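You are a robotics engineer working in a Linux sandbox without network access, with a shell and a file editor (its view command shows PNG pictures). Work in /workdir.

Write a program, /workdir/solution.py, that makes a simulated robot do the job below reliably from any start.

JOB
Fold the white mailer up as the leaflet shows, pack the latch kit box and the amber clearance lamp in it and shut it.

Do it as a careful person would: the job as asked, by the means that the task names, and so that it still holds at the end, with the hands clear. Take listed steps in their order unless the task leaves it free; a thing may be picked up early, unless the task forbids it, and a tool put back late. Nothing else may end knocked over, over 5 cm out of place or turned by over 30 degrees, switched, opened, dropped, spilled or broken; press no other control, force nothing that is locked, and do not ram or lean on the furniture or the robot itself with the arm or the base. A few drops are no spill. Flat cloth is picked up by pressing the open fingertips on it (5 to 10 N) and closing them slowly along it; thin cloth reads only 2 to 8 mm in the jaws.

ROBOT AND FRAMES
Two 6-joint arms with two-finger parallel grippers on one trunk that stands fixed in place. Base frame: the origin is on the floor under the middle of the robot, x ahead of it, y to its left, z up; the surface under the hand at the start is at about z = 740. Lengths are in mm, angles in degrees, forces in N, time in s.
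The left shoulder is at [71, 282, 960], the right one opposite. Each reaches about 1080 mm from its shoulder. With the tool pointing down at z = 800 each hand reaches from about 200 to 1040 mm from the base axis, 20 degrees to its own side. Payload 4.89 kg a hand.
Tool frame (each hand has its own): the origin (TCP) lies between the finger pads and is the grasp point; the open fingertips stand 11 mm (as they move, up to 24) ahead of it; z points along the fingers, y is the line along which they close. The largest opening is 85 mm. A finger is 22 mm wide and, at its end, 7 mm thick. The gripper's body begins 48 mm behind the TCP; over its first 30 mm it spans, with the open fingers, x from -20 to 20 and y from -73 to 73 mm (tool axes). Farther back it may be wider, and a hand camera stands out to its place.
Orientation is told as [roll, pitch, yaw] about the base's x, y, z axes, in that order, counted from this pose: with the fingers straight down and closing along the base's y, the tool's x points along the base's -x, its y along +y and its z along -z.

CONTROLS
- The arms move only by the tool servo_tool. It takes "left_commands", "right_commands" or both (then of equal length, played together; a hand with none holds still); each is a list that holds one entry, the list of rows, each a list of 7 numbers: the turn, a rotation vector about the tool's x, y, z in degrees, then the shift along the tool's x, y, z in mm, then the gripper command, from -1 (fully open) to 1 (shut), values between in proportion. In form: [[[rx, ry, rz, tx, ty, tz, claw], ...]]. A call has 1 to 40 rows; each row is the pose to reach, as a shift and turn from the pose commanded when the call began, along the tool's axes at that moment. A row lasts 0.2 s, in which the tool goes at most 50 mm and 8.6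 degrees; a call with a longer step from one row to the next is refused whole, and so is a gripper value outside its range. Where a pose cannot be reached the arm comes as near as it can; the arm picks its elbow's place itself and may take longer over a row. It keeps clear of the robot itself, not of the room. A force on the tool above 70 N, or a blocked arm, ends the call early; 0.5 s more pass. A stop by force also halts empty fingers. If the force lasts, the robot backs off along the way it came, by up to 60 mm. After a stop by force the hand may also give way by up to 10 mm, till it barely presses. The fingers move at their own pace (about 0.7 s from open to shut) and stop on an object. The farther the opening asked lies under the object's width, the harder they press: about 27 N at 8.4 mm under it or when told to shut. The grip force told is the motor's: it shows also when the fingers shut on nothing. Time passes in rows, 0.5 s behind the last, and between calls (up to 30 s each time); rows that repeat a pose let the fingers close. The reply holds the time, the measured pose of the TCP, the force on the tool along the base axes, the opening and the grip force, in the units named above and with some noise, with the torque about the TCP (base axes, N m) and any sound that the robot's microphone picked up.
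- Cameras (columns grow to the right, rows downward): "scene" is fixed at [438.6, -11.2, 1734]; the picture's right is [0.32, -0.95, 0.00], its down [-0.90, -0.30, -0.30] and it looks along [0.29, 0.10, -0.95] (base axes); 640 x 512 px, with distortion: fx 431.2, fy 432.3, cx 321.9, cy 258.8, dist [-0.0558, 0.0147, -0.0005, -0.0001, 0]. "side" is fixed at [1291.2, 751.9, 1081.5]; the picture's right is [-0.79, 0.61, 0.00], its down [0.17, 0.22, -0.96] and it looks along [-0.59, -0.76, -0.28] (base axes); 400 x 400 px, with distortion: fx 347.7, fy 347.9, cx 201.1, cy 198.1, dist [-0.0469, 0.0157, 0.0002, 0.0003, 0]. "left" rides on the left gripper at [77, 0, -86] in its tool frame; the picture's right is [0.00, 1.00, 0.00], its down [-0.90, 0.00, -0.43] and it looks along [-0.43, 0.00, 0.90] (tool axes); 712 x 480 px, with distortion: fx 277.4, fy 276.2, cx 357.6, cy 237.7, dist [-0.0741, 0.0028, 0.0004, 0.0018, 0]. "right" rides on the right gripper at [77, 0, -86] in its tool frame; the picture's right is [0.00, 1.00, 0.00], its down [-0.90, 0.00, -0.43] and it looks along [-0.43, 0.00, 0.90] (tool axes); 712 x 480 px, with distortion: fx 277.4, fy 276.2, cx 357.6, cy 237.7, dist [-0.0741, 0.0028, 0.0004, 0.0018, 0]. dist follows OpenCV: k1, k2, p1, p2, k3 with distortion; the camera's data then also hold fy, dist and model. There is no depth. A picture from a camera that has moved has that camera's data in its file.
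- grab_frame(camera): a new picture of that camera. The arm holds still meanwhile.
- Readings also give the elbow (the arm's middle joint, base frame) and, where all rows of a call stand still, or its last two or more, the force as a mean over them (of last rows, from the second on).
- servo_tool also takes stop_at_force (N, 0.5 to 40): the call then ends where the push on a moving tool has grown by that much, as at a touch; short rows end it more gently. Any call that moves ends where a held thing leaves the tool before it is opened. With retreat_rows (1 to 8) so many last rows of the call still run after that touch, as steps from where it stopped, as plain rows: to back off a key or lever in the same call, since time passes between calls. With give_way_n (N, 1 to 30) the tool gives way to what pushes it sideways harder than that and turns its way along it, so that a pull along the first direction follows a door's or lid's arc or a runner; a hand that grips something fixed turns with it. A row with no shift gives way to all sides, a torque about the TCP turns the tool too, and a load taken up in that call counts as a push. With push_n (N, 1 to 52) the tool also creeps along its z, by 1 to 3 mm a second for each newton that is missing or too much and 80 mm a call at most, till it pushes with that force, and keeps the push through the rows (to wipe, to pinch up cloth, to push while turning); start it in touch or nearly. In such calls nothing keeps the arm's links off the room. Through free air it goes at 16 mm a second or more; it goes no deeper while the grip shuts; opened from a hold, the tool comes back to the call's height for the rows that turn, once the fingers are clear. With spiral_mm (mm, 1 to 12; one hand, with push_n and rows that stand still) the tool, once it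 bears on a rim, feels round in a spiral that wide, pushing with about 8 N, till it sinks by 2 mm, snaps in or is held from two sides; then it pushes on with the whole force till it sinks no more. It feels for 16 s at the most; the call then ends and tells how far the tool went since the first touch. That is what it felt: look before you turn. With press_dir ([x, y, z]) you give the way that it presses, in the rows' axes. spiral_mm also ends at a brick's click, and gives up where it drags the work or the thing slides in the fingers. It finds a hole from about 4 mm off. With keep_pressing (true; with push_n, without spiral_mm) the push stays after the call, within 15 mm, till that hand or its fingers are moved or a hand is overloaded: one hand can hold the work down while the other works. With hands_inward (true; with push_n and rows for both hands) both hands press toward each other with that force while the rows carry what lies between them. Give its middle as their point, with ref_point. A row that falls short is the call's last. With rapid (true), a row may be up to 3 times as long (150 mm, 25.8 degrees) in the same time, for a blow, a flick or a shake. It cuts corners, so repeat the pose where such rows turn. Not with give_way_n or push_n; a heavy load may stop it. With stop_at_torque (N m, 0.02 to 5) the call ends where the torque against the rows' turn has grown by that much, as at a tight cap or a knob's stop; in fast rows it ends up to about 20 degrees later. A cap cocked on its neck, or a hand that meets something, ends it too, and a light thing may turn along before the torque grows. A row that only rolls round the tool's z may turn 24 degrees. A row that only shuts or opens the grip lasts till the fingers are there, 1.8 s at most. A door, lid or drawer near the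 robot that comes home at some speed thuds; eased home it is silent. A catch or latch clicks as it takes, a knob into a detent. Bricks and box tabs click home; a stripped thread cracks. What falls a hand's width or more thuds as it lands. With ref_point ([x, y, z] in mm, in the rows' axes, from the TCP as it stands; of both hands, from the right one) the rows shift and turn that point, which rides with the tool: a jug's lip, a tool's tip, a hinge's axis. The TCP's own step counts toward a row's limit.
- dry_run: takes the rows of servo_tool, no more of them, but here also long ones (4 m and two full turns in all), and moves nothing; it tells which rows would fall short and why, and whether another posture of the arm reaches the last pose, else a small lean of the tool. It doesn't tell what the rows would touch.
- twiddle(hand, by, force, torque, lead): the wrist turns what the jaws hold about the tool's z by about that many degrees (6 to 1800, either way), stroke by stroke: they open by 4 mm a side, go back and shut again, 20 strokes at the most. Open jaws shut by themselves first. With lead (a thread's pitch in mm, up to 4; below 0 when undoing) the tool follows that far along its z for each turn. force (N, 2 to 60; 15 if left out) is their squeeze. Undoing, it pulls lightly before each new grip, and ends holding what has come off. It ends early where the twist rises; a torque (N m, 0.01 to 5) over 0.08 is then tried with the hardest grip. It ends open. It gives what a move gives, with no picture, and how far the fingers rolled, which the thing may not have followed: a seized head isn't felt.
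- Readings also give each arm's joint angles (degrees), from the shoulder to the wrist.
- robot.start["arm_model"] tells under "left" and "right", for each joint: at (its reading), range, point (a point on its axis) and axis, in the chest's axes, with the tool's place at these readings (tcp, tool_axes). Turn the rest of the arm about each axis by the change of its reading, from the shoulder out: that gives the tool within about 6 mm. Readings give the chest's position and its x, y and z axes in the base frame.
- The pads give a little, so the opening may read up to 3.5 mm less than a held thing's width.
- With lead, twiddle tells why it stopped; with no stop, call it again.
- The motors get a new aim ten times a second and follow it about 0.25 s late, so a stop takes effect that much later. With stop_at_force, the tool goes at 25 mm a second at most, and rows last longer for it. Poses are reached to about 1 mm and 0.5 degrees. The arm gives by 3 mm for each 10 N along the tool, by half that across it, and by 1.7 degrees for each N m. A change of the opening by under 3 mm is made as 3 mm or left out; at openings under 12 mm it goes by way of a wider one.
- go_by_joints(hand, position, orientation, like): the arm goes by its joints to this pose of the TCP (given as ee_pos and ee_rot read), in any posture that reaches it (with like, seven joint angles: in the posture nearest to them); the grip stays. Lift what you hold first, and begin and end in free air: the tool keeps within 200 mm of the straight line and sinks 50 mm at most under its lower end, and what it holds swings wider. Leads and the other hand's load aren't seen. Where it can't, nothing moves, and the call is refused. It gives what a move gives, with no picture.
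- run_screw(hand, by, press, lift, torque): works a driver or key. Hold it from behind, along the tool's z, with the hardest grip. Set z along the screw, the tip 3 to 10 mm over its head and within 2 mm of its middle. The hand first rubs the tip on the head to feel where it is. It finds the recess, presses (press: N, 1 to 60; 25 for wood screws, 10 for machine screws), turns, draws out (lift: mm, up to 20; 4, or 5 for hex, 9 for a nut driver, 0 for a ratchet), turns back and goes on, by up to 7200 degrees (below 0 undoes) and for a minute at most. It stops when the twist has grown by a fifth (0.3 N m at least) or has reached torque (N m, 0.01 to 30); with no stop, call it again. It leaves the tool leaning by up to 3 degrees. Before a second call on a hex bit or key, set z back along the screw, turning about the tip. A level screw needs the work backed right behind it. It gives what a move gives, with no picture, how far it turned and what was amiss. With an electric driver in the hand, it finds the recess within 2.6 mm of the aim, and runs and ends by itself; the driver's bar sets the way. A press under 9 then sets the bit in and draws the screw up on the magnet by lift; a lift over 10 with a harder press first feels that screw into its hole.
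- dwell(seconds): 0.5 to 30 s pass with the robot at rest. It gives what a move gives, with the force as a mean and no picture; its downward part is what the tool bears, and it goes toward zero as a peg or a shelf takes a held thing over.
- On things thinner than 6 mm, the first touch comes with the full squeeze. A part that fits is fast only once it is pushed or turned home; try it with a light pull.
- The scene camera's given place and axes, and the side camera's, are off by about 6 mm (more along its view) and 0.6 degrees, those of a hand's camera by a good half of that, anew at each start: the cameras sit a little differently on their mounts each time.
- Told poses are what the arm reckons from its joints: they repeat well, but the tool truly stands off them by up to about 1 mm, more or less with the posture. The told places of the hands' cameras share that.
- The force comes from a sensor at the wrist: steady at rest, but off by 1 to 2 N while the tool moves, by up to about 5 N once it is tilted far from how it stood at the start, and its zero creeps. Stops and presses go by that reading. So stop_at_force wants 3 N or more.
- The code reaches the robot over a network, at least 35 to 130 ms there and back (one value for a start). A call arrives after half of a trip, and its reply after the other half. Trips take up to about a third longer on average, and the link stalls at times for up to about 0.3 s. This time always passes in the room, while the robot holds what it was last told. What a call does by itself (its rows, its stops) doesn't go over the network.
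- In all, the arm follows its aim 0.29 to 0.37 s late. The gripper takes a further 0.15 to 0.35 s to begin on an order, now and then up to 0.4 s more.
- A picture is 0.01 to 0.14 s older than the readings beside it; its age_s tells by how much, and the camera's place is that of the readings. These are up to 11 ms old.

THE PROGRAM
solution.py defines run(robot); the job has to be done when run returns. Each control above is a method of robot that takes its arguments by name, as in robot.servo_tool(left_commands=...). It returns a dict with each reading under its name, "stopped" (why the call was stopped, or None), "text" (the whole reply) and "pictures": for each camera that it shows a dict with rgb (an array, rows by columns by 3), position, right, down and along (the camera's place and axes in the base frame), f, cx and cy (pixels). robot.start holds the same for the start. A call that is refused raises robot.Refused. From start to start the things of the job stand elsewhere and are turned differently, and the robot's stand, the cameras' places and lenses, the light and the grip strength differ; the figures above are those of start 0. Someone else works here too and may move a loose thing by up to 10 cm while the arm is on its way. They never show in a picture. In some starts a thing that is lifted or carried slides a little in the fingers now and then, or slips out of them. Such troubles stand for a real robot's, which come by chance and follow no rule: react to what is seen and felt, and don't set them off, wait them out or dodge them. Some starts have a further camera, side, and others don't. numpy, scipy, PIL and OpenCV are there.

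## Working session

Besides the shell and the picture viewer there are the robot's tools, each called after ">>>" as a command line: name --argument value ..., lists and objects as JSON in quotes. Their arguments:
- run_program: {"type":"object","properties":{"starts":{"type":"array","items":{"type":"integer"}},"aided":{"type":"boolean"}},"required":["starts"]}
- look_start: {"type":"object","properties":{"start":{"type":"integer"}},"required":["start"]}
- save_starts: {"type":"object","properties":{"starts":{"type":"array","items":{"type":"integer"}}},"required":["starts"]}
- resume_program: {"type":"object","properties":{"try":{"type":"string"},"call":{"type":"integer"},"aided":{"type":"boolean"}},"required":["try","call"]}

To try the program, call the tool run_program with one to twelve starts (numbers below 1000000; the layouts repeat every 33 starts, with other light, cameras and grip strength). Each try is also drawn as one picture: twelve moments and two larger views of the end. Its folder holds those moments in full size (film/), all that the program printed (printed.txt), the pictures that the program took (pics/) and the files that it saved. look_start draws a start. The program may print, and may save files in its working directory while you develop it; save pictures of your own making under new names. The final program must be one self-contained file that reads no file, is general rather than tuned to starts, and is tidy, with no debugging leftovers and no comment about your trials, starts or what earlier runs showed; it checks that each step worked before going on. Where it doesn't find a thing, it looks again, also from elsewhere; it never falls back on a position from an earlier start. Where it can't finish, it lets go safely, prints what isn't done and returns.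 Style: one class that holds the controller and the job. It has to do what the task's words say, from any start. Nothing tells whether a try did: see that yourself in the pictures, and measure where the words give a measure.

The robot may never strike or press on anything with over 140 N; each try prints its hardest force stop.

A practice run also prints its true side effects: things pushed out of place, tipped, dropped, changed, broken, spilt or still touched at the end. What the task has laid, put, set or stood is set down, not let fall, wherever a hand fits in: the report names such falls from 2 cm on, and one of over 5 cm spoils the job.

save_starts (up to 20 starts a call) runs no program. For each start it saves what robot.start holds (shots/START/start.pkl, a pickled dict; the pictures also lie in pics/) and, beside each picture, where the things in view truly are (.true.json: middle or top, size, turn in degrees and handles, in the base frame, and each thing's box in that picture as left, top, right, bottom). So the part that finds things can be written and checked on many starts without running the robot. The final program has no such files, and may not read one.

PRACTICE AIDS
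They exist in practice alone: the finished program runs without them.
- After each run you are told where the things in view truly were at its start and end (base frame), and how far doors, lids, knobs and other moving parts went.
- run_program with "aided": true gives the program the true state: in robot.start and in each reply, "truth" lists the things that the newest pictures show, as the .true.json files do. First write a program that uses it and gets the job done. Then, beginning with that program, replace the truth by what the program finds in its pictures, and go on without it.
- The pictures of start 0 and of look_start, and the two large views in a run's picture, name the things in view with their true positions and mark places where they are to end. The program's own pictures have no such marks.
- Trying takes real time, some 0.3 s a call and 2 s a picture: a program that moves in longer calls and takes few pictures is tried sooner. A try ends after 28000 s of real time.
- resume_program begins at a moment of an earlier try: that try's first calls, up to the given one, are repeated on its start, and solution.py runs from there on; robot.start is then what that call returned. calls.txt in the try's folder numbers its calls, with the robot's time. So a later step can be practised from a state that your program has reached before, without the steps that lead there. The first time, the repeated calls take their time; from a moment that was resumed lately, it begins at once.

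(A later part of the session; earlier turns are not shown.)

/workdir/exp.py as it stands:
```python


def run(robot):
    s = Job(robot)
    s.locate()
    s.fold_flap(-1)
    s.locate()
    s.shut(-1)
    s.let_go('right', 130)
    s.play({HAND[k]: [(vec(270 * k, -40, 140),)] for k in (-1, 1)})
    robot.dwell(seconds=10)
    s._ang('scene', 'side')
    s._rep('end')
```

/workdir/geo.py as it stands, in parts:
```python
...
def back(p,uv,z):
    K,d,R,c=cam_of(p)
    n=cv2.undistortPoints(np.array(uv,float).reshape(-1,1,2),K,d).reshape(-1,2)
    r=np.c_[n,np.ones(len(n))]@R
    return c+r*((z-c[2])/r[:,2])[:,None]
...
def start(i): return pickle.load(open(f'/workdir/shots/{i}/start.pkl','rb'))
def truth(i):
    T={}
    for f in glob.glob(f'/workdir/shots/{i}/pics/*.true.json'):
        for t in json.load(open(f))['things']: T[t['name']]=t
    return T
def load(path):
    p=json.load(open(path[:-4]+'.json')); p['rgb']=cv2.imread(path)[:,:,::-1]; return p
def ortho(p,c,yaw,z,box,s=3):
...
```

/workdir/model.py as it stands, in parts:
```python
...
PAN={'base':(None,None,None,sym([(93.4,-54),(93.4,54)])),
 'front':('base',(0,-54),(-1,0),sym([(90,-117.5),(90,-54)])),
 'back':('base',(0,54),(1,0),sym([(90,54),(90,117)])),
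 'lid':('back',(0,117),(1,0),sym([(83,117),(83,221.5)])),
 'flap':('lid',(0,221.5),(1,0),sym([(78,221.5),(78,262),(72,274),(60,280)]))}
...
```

View /workdir/v/a.png

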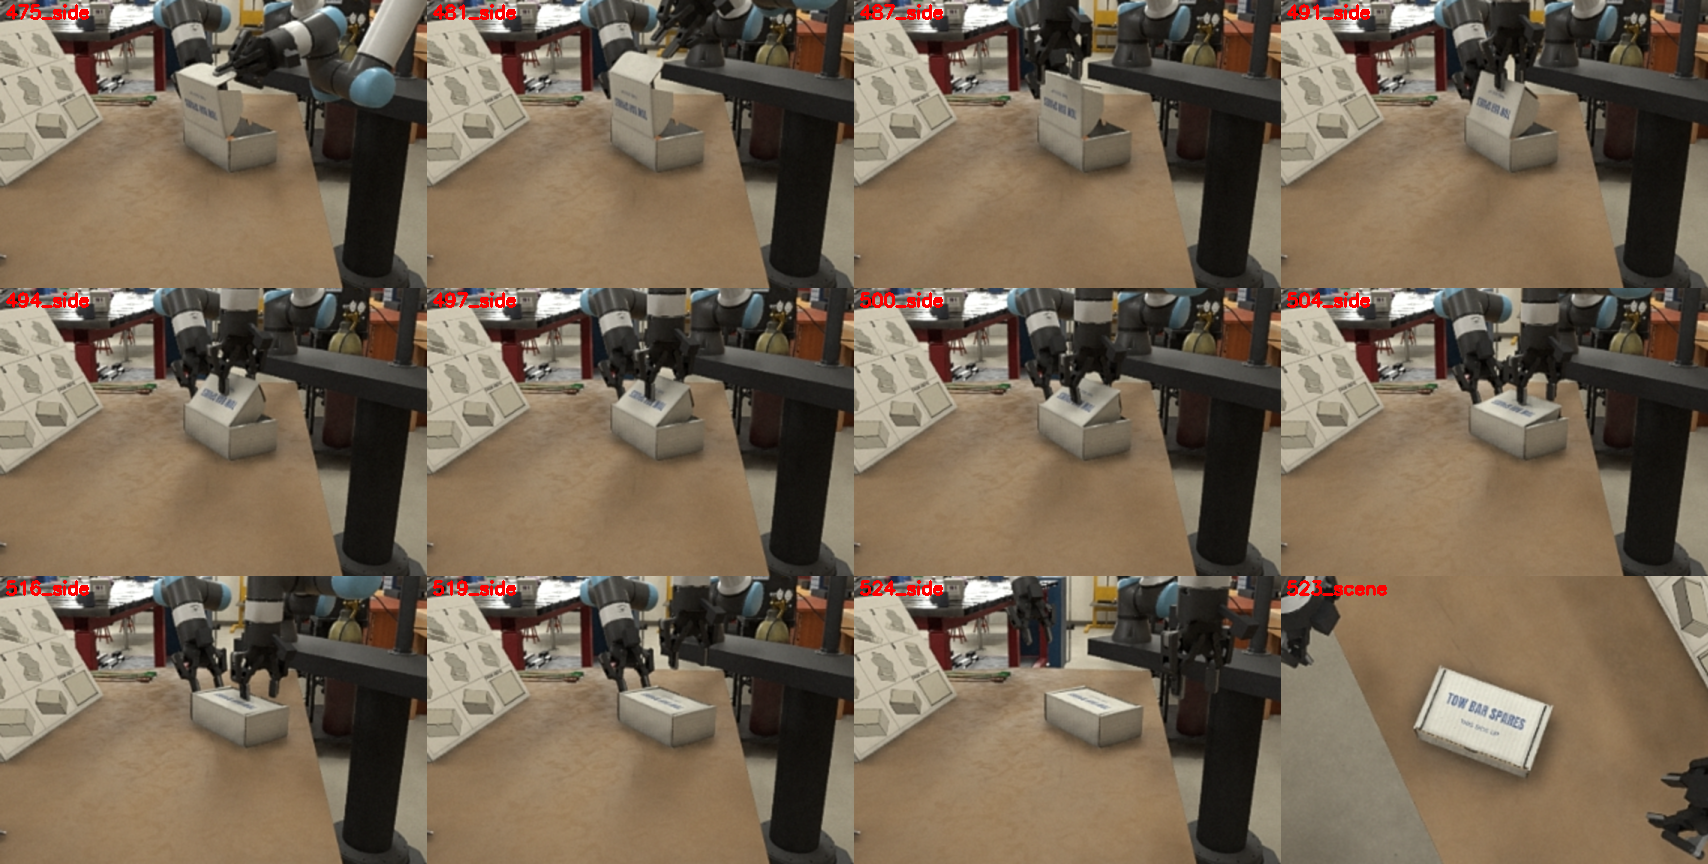

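```bash
cd /workdir && python3 - <<'EOF'
from geo import *
np.set_printoptions(precision=0,suppress=True,linewidth=200)
s=start(0); p=s['pictures']['scene']
B=back(p,[(415,135),(495,276)],740); print(B, np.linalg.norm(B[0]-B[1]))
u=(B[1]-B[0]); u/=np.linalg.norm(u)
for uv,b in (((500,45),B[0]),((613,210),B[1])):
    best=min(((abs((back(p,[uv],z)[0]-b)@u),z) for z in range(760,1200,2)))
    print(back(p,[uv],best[1]),best)
print({k:v for k,v in s.items() if k not in('pictures','arm_model','text')})
for i in range(33):
    T=truth(i); g=lambda n:(np.array(T[n]['centre']),T[n]['yaw']) if n in T else None
    s=start(i)
    print(i,g('white mailer'),g('latch kit box'),g('amber clearance lamp'),np.array(s['left_ee_pos']),np.array(s['right_ee_pos']),np.array(s['pictures']['scene']['position']),'side' in s['pictures'])
EOF
```

```text
[[1146.  -38.  740.]
 [ 829. -320.  740.]] 425.0900199615514
[[1247. -151.  996.]] (np.float64(0.19718261887551636), 996)
[[ 929. -433.  996.]] (np.float64(0.021204186443450925), 996)
{'stopped': None, 'clock': 0.0, 'left_ee_pos': [644.5, 334.0, 1021.1], 'left_ee_rot': [0.0, 0.0, 0.0], 'left_force': [0.0, 0.0, 0.0], 'left_ft_torque': [0.0, 0.0, 0.0], 'left_finger_gap': 85.3, 'left_grasp_force': 0.0, 'left_joint angles': [-4.7, 13.5, 0.0, 92.8, 106.3, 90.0, -4.8], 'left_elbow': [158.9, 421.1, 1372.9], 'right_ee_pos': [545.2, -130.0, 998.9], 'right_ee_rot': [0.0, 0.0, 0.0], 'right_force': [0.0, 0.0, 0.0], 'right_ft_torque': [0.0, 0.0, 0.0], 'right_finger_gap': 85.3, 'right_grasp_force': 0.0, 'right_joint angles': [17.1, 11.1, 0.0, 99.2, 110.3, 90.0, 17.1], 'right_elbow': [135.9, -389.0, 1376.8], 'chest position': [0.2, -0.2, 960.1], 'chest axes': [[1.0, -0.0002, 0.0], [0.0002, 1.0, 0.0], [0.0, 0.0, 1.0]]}
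0 (array([728., 112., 741.]), -115.0) (array([972., 298., 749.]), -121.0) (array([ 506., -120.,  749.]), -150.0) [ 644.  334. 1021.] [ 545. -130.  999.] [ 439.  -11. 1734.] True
1 (array([785., 111., 741.]), -161.0) (array([954., 309., 749.]), -145.0) (array([ 488., -145.,  749.]), -152.0) [ 542.  365. 1058.] [ 542. -145. 1074.] [ 619.  244. 1785.] True
2 (array([745., 240., 741.]), -131.0) (array([983., 348., 749.]), -110.0) (array([ 561., -103.,  749.]), -145.0) [ 526.  335. 1054.] [ 549. -112. 1001.] [ 677.  401. 1716.] True
3 (array([728.,  81., 741.]), -146.0) (array([957., 312., 749.]), -142.0) (array([ 496., -129.,  749.]), -150.0) [ 620.  380. 1005.] [ 536. -164.  986.] [ 574.  100. 1814.] True
4 (array([736., 211., 741.]), -135.0) (array([953., 398., 749.]), -111.0) (array([521., -38., 749.]), -151.0) [ 545.  485. 1008.] [ 560.  -22. 1047.] [ 573.  330. 1744.] True
5 (array([750.,  62., 741.]), -152.0) (array([987., 317., 749.]), -139.0) (array([ 558., -171.,  749.]), -153.0) [ 674.  310. 1044.] [ 650. -146.  997.] [ 449.   39. 1752.] True
6 (array([778., 186., 741.]), -161.0) (array([1086.,  353.,  749.]), -144.0) (array([609., -19., 749.]), -142.0) [590. 446. 984.] [ 557.  -63. 1075.] [ 786.  467. 1735.] True
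7 (array([740., 164., 741.]), -124.0) (array([979., 327., 749.]), -140.0) (array([540., -88., 749.]), -98.0) [ 577.  411. 1073.] [ 552.  -96. 1010.] [ 546.  359. 1726.] True
8 (array([747., 109., 741.]), -170.0) (array([968., 330., 749.]), -109.0) (array([ 487., -147.,  749.]), -128.0) [656. 440. 976.] [ 611. -195. 1018.] [ 570.  214. 1801.] True
9 (array([738.,  49., 741.]), -154.0) (array([977., 331., 749.]), -115.0) (array([ 537., -142.,  749.]), -135.0) [ 668.  309. 1042.] [ 638. -272. 1077.] [ 589.  210. 1805.] True
10 (array([760., 108., 741.]), -175.0) (array([1018.,  298.,  749.]), -148.0) (array([ 487., -140.,  749.]), -141.0) [ 713.  379. 1024.] [ 549. -114.  980.] [ 505.  152. 1772.] True
11 (array([743., 230., 741.]), -121.0) (array([1018.,  354.,  749.]), -152.0) (array([510., -43., 749.]), -125.0) [ 454.  398. 1059.] [ 553.  -93. 1028.] [ 688.  252. 1786.] True
12 (array([772., 226., 741.]), -150.0) (array([985., 411., 749.]), -145.0) (array([537., -71., 749.]), -135.0) [ 656.  468. 1008.] [623. -93. 996.] [ 475.   82. 1743.] True
13 (array([732., 116., 741.]), -142.0) (array([948., 314., 749.]), -164.0) (array([ 497., -133.,  749.]), -115.0) [ 607.  441. 1051.] [ 646. -116.  990.] [ 822.  350. 1751.] True
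14 (array([686.,  39., 741.]), -169.0) (array([1010.,  292.,  749.]), -147.0) (array([ 524., -128.,  749.]), -134.0) [ 675.  370. 1062.] [ 599. -214.  999.] [ 603.  200. 1777.] True
15 (array([687.,  87., 741.]), -149.0) (array([980., 306., 749.]), -155.0) (array([ 518., -124.,  749.]), -149.0) [ 550.  388. 1068.] [ 620. -209. 1021.] [ 673.  398. 1719.] True
16 (array([748., 136., 741.]), -156.0) (array([1002.,  395.,  749.]), -148.0) (array([539., -81., 749.]), -133.0) [539. 430. 990.] [ 536. -166.  992.] [ 523.   74. 1744.] True
17 (array([779., 101., 741.]), -128.0) (array([996., 307., 749.]), -130.0) (array([526., -97., 749.]), -139.0) [ 534.  365. 1066.] [ 544. -138. 1014.] [ 952.  362. 1716.] True
18 (array([733., 120., 741.]), -138.0) (array([980., 383., 749.]), -102.0) (array([537., -71., 749.]), -135.0) [ 577.  338. 1048.] [ 624. -156. 1024.] [ 482.  111. 1746.] True
19 (array([763.,  84., 741.]), -136.0) (array([1010.,  289.,  749.]), -127.0) (array([ 548., -160.,  749.]), -149.0) [618. 315. 974.] [ 541. -146. 1065.] [ 731.  165. 1786.] True
20 (array([734., 103., 741.]), 171.0) (array([967., 336., 749.]), -128.0) (array([ 505., -126.,  749.]), -148.0) [ 670.  349. 1056.] [ 635. -220. 1009.] [ 708.  315. 1785.] True
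21 (array([761., 198., 741.]), -116.0) (array([989., 316., 749.]), -115.0) (array([538., -92., 749.]), -157.0) [ 488.  412. 1057.] [ 548. -115.  993.] [ 687.  214. 1796.] True
22 (array([793., 167., 741.]), -145.0) (array([1063.,  346.,  749.]), -121.0) (array([589., -37., 749.]), -138.0) [ 507.  342. 1007.] [ 545. -130. 1020.] [ 493.  210. 1715.] True
23 (array([720., 123., 741.]), 179.0) (array([1011.,  291.,  749.]), -169.0) (array([ 512., -115.,  749.]), -169.0) [ 589.  285. 1064.] [ 534. -169. 1081.] [ 789.  294. 1777.] True
24 (array([776., 228., 741.]), -137.0) (array([1020.,  395.,  749.]), -154.0) (array([533., -29., 749.]), -141.0) [ 633.  459. 1062.] [ 591.  -64. 1060.] [ 757.  419. 1796.] True
25 (array([760., 211., 741.]), -138.0) (array([999., 272., 749.]), -107.0) (array([ 516., -120.,  749.]), -147.0) [558. 318. 983.] [ 557.  -63. 1012.] [ 909.  370. 1713.] True
26 (array([722., 247., 741.]), -140.0) (array([1024.,  371.,  749.]), -128.0) (array([504., -62., 749.]), -133.0) [542. 373. 985.] [ 546. -124. 1005.] [ 649.  201. 1786.] True
27 (array([737., 161., 741.]), -163.0) (array([951., 308., 749.]), -173.0) (array([ 523., -105.,  749.]), -136.0) [510. 347. 976.] [ 547. -123.  977.] [ 702.  390. 1732.] True
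28 (array([755., 202., 741.]), -123.0) (array([1004.,  306.,  749.]), -152.0) (array([530., -93., 749.]), -147.0) [638. 429. 975.] [ 552. -101. 1001.] [ 755.  272. 1791.] True
29 (array([711., 226., 741.]), -122.0) (array([1018.,  436.,  749.]), -141.0) (array([517.,   9., 749.]), -130.0) [ 490.  374. 1015.] [ 656.  -75. 1005.] [ 698.  478. 1769.] True
30 (array([808., 211., 741.]), -170.0) (array([1088.,  366.,  749.]), -167.0) (array([590., -59., 749.]), -127.0) [511. 328. 994.] [ 543. -142.  992.] [ 816.  397. 1754.] True
31 (array([706., 163., 741.]), -117.0) (array([968., 301., 749.]), -153.0) (array([ 507., -128.,  749.]), -153.0) [ 680.  406. 1055.] [ 551. -101.  982.] [ 855.  287. 1753.] True
32 (array([727., 160., 741.]), -120.0) (array([988., 311., 749.]), -121.0) (array([ 503., -124.,  749.]), -121.0) [ 579.  409. 1004.] [ 532. -175. 1023.] [ 514.  -33. 1756.] True
```

```bash
cd /workdir && python3 - <<'EOF'
from geo import *
ims=[]
for i in (1,4,7,10,13,16,19,22,25,28,31,32):
    p=start(i)['pictures']['scene']
    im=ortho(p,(0,0),-90,740,(-650,650,250,1350),0.36)
    cv2.putText(im,str(i),(5,20),0,.7,(0,0,255),2)
    cv2.circle(im,(int(650*.36),int(650*.36)),3,(0,0,255),-1)
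    ims.append(im)
cv2.imwrite('v/a.png',np.vstack([np.hstack(ims[i:i+4]) for i in range(0,12,4)]))
EOF
```

```text
(no output)
```

View /workdir/v/a.png

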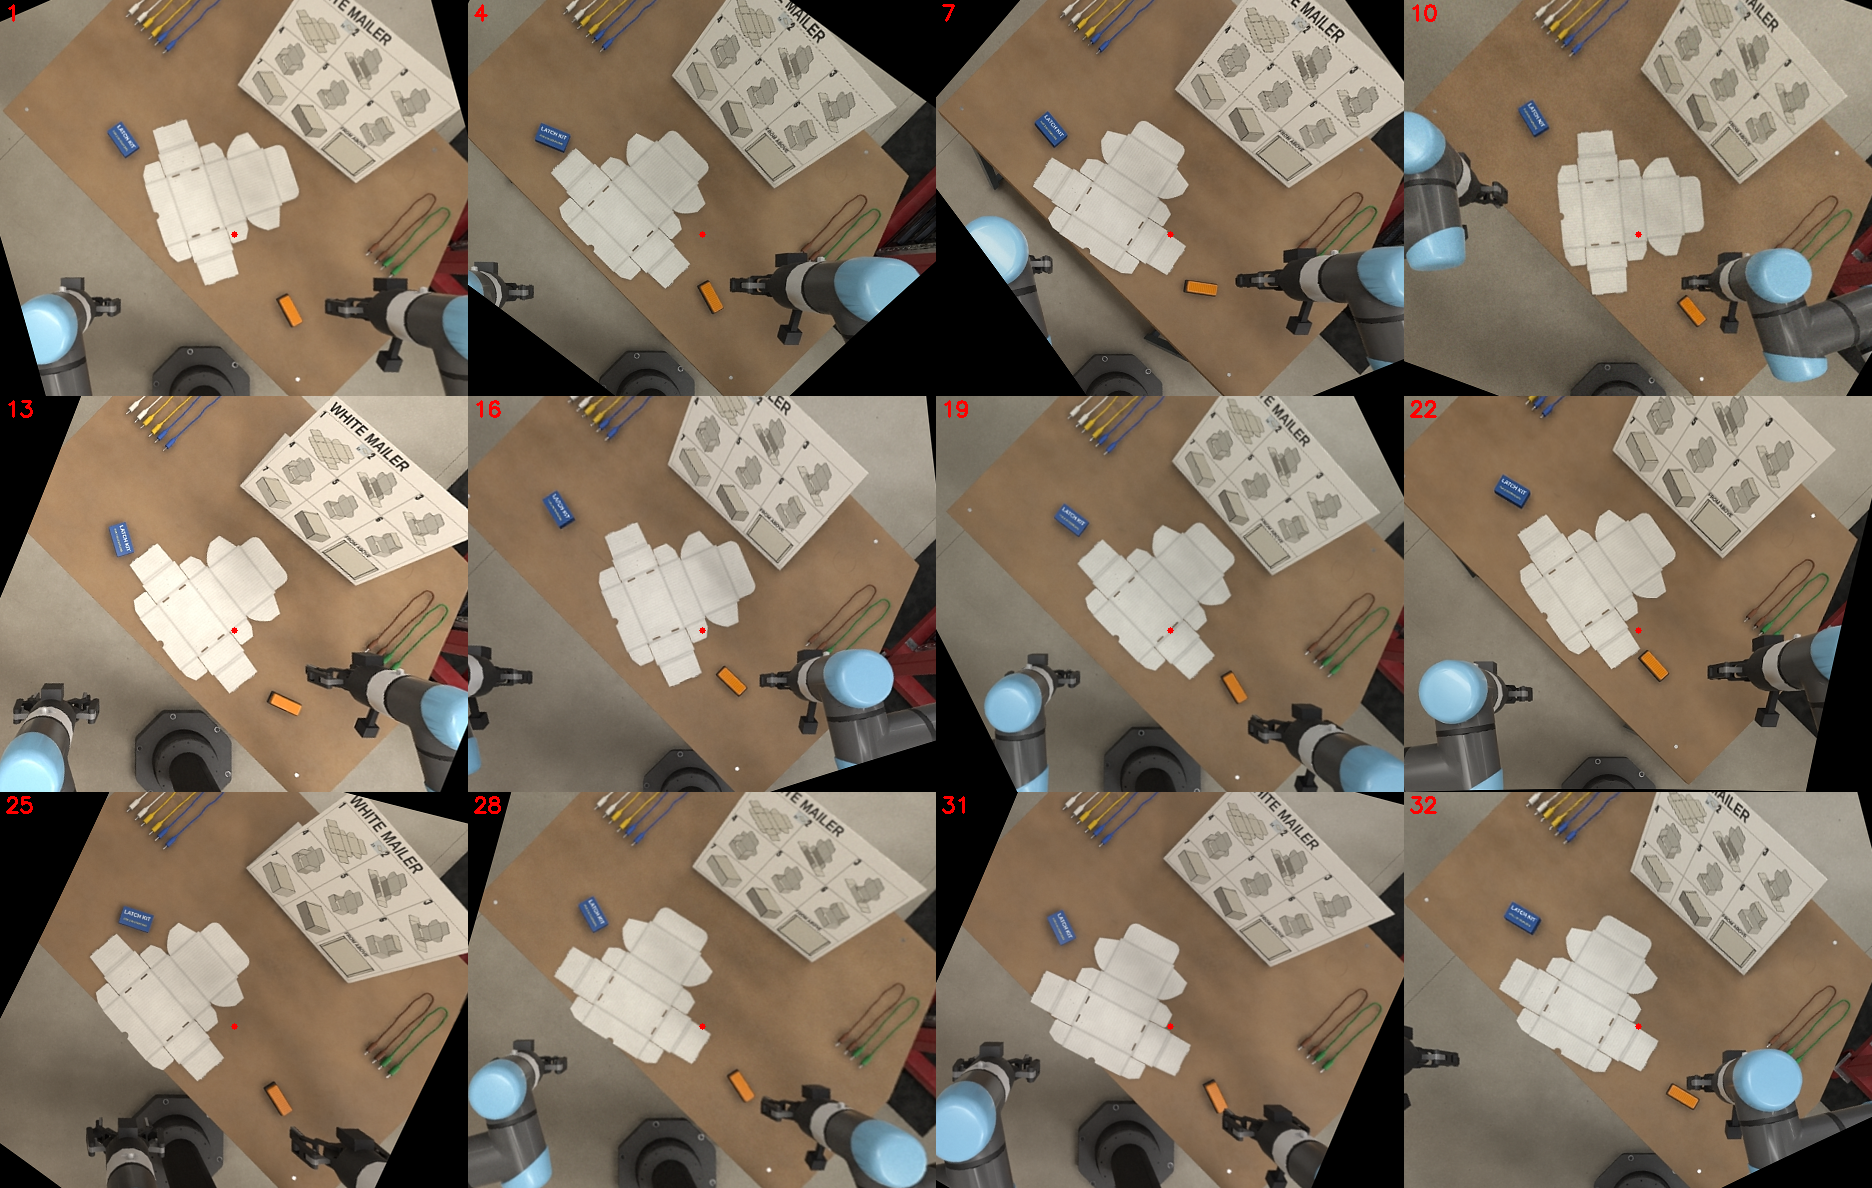

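```bash
cd /workdir && ls runs/*/pics/*left.png runs/*/pics/*right.png | grep -v '/000_' | sed 's/runs.//; s/_start0.pics//; s/.png//' | tr '\n' ' '; python3 - <<'EOF'
from geo import *
import glob
fs=['runs/035_start0/pics/354_left.png',sorted(glob.glob('runs/037_start0/pics/*right.png'))[-1],sorted(glob.glob('runs/037_start0/pics/*left.png'))[-1],'runs/036_start0/pics/401_scene.png']
rows=[]
for f in fs:
    im=cv2.imread(f)[:480].astype('f4'); b,g,r=cv2.split(cv2.GaussianBlur(im,(0,0),.7))
    ratio=b/(r+1); m=(ratio<.7)&(ratio>.3)&(r>50); k=np.median(ratio[m]); R=np.median(r[m]); print(k,R,np.percentile(ratio[m],[5,95]))
    F=(b-k*r)/R
    o=np.hstack([im,cv2.applyColorMap(np.clip(F*400+40,0,255).astype('u1'),cv2.COLORMAP_TURBO),cv2.applyColorMap(np.clip((ratio-k)*400+40,0,255).astype('u1'),cv2.COLORMAP_TURBO)]).astype('u1')
    rows.append(cv2.resize(o,(1800,405),interpolation=cv2.INTER_AREA))
cv2.imwrite('v/a.png',np.vstack(rows))
EOF
```

```text
003/002_right 003/004_right 003/008_left 003/010_left 003/013_left 003/015_left 004/002_left 004/005_left 004/007_left 004/019_left 004/021_left 004/024_left 004/026_left 004/028_left 004/031_left 004/033_left 004/036_left 005/002_left 005/005_left 005/019_left 005/022_left 005/024_left 005/026_left 005/029_left 005/031_left 005/033_left 005/037_left 012/071_right 014/058_left 014/079_left 014/099_left 019/149_right 019/160_right 019/167_right 021/224_left 021/228_left 021/232_left 021/236_left 021/240_left 022/255_right 022/260_right 023/272_right 024/271_right 029/232_right 031/257_right 034/266_left 034/289_left 035/354_left 035/355_right 036/359_right 036/367_left 036/369_left 036/372_left 036/374_left 036/379_left 036/381_left 036/387_right 036/389_right 036/392_right 036/394_right 036/399_right 037/463_left 037/464_right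 038/468_right 0.65871865 141.17075 [0.6372859  0.68755792]
0.5582948 147.78769 [0.51518008 0.59884827]
0.6548027 135.19022 [0.53315573 0.69143586]
0.59160817 137.26096 [0.52400953 0.63136882]
```

View /workdir/v/a.png

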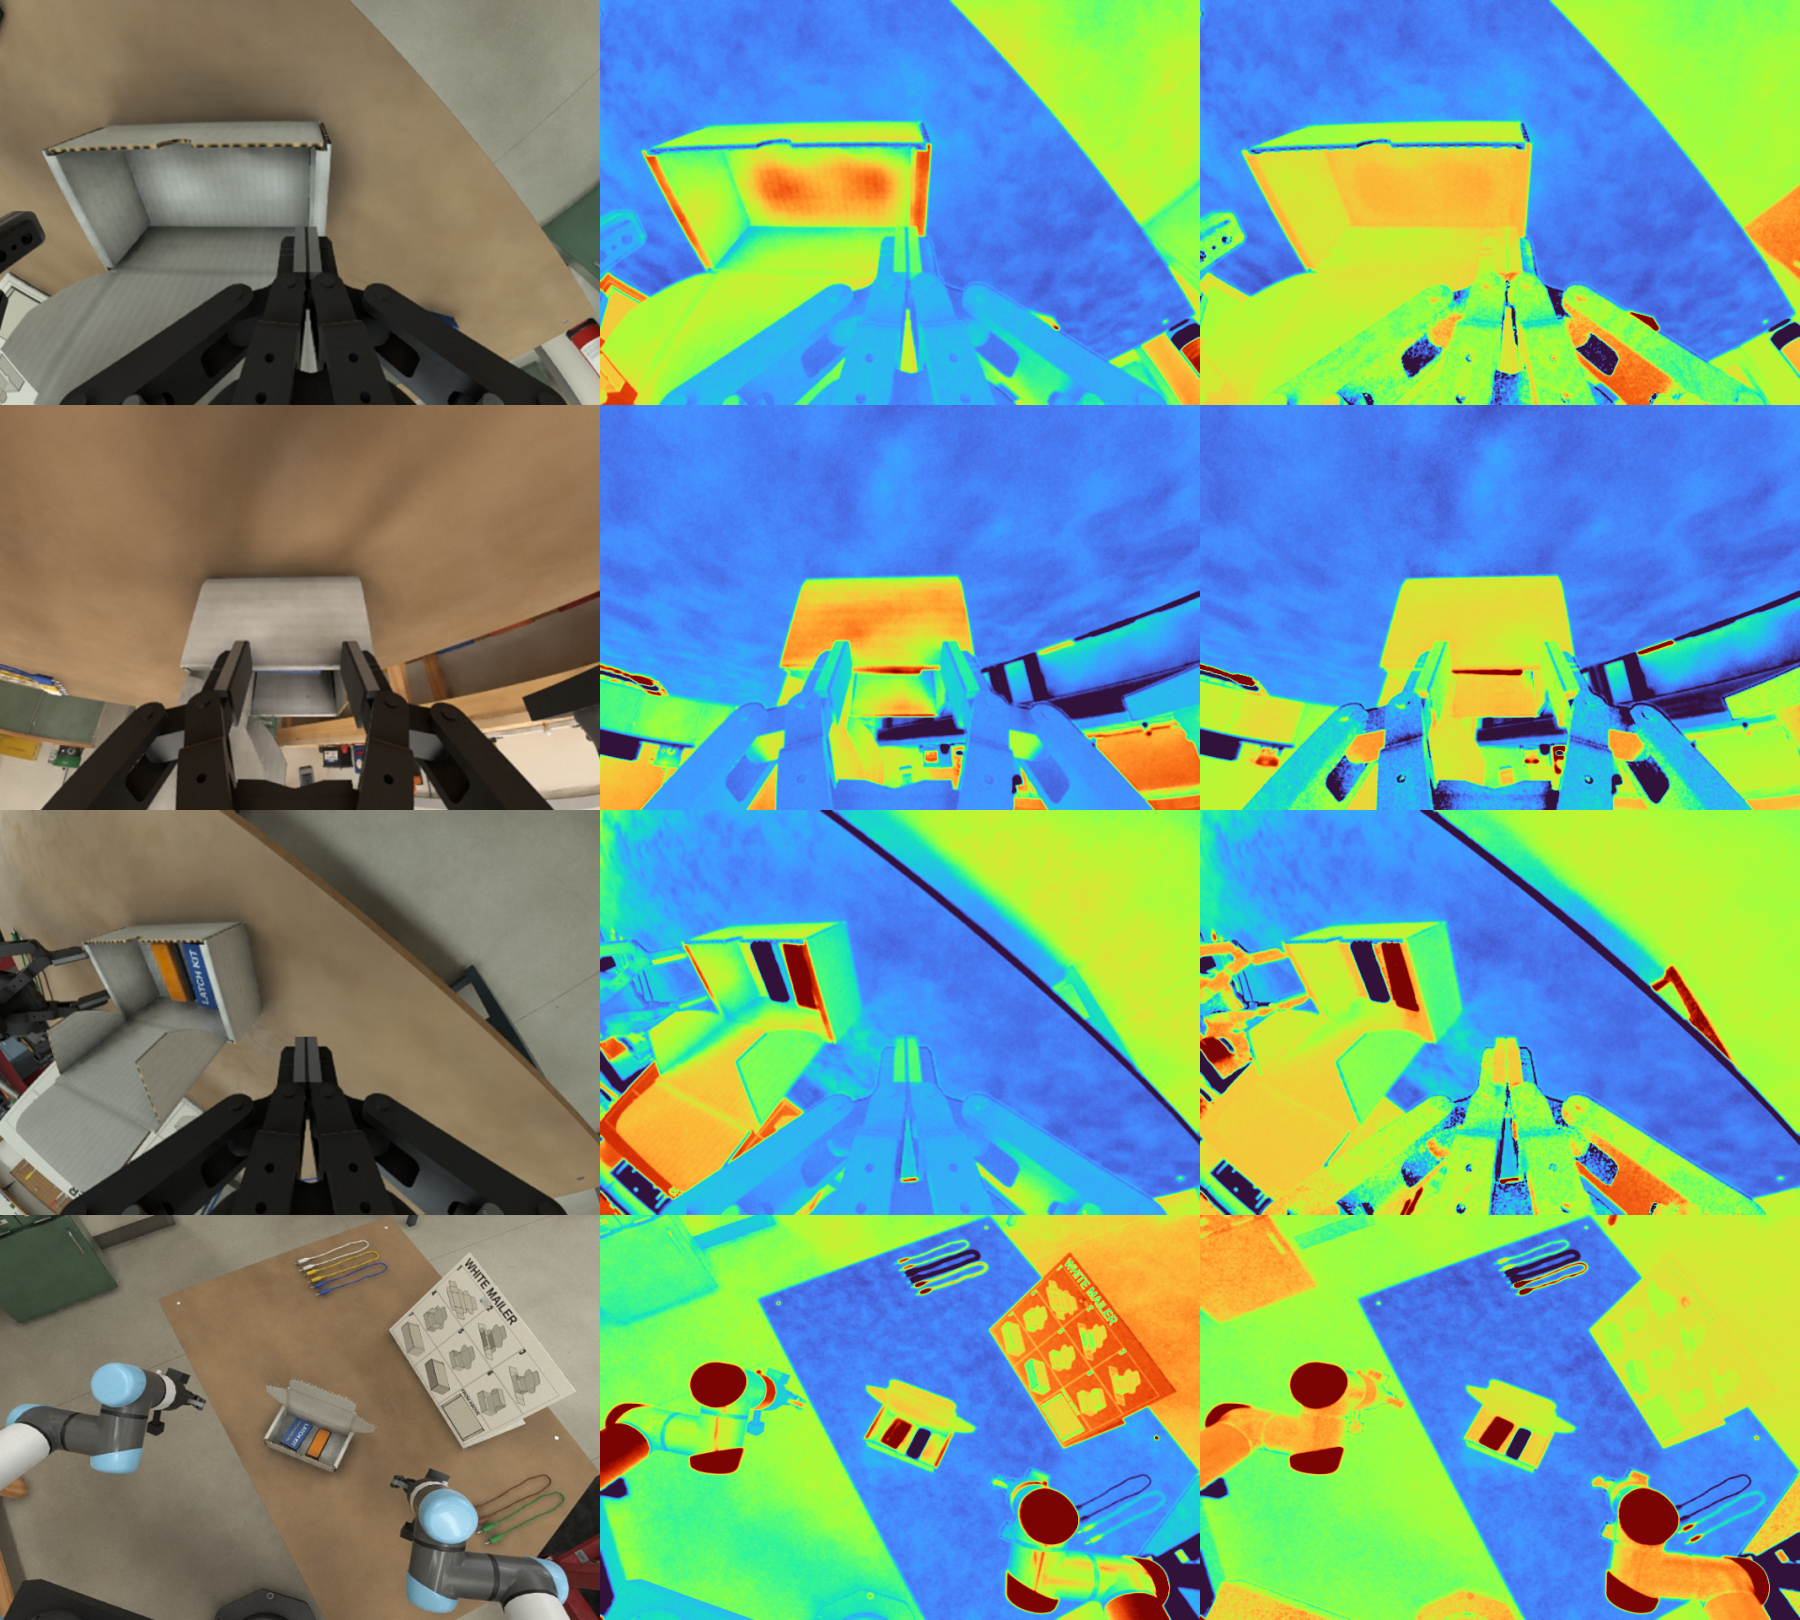

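```bash
cd /workdir && mkdir -p old && cp core.py paths.py job.py exp.py fake.py mk.py old/ && python3 - <<'EOF'
from geo import *
import glob
for f in ('003/002_right','003/004_right'):
    p=load('runs/'+f.replace('/','_start0/pics/')+'.png'); print(p['position'],p['along'])
p=load('runs/003_start0/pics/002_right.png')
im=ortho(p,(728,112),-115.3,742.8,(-245,245,-130,295),3)
for x in range(-240,241,20): cv2.line(im,((x+245)*3,0),((x+245)*3,8),(0,0,255),1); cv2.putText(im,str(x),((x+245)*3-12,22),0,.4,(0,0,255),1)
for y in range(-120,290,20): cv2.line(im,(0,(295-y)*3),(8,(295-y)*3),(0,0,255),1); cv2.putText(im,str(y),(10,(295-y)*3+4),0,.4,(0,0,255),1)
import model
for n,(_,_,_,o) in model.PAN.items():
    cv2.polylines(im,[np.int32([((x+245)*3,(295-y)*3) for x,y in o])],True,(255,0,0),1)
cv2.imwrite('v/a.png',im)
EOF
sed -n 1,12p runs/038_start0/calls.txt | cut -c1-200; cat runs/038_start0/pics/468_right.json
```

```text
[844.1, -24.0, 1051.3] [0.4986, -0.5803, -0.6439]
[879.6, -64.6, 1005.5] [0.4983, -0.5801, -0.6443]
1 2.6 s servo_tool
2 4.0 s servo_tool
3 5.5 s servo_tool
4 6.9 s servo_tool
5 8.3 s servo_tool
6 9.8 s servo_tool
7 11.2 s servo_tool
8 12.6 s servo_tool
9 14.1 s servo_tool
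10 15.5 s servo_tool
11 16.9 s servo_tool
12 18.4 s servo_tool
{"position": [666.7, -149.5, 852.3], "right": [-0.9898, 0.1424, 0.0004], "down": [0.0793, 0.5486, 0.8324], "along": [0.1184, 0.8239, -0.5543], "f": 277.4, "cx": 357.6, "cy": 237.7, "fy": 276.2, "dist": [-0.0741, 0.0028, 0.0004, 0.0018, 0], "model": "radial", "age_s": 0.025}
```

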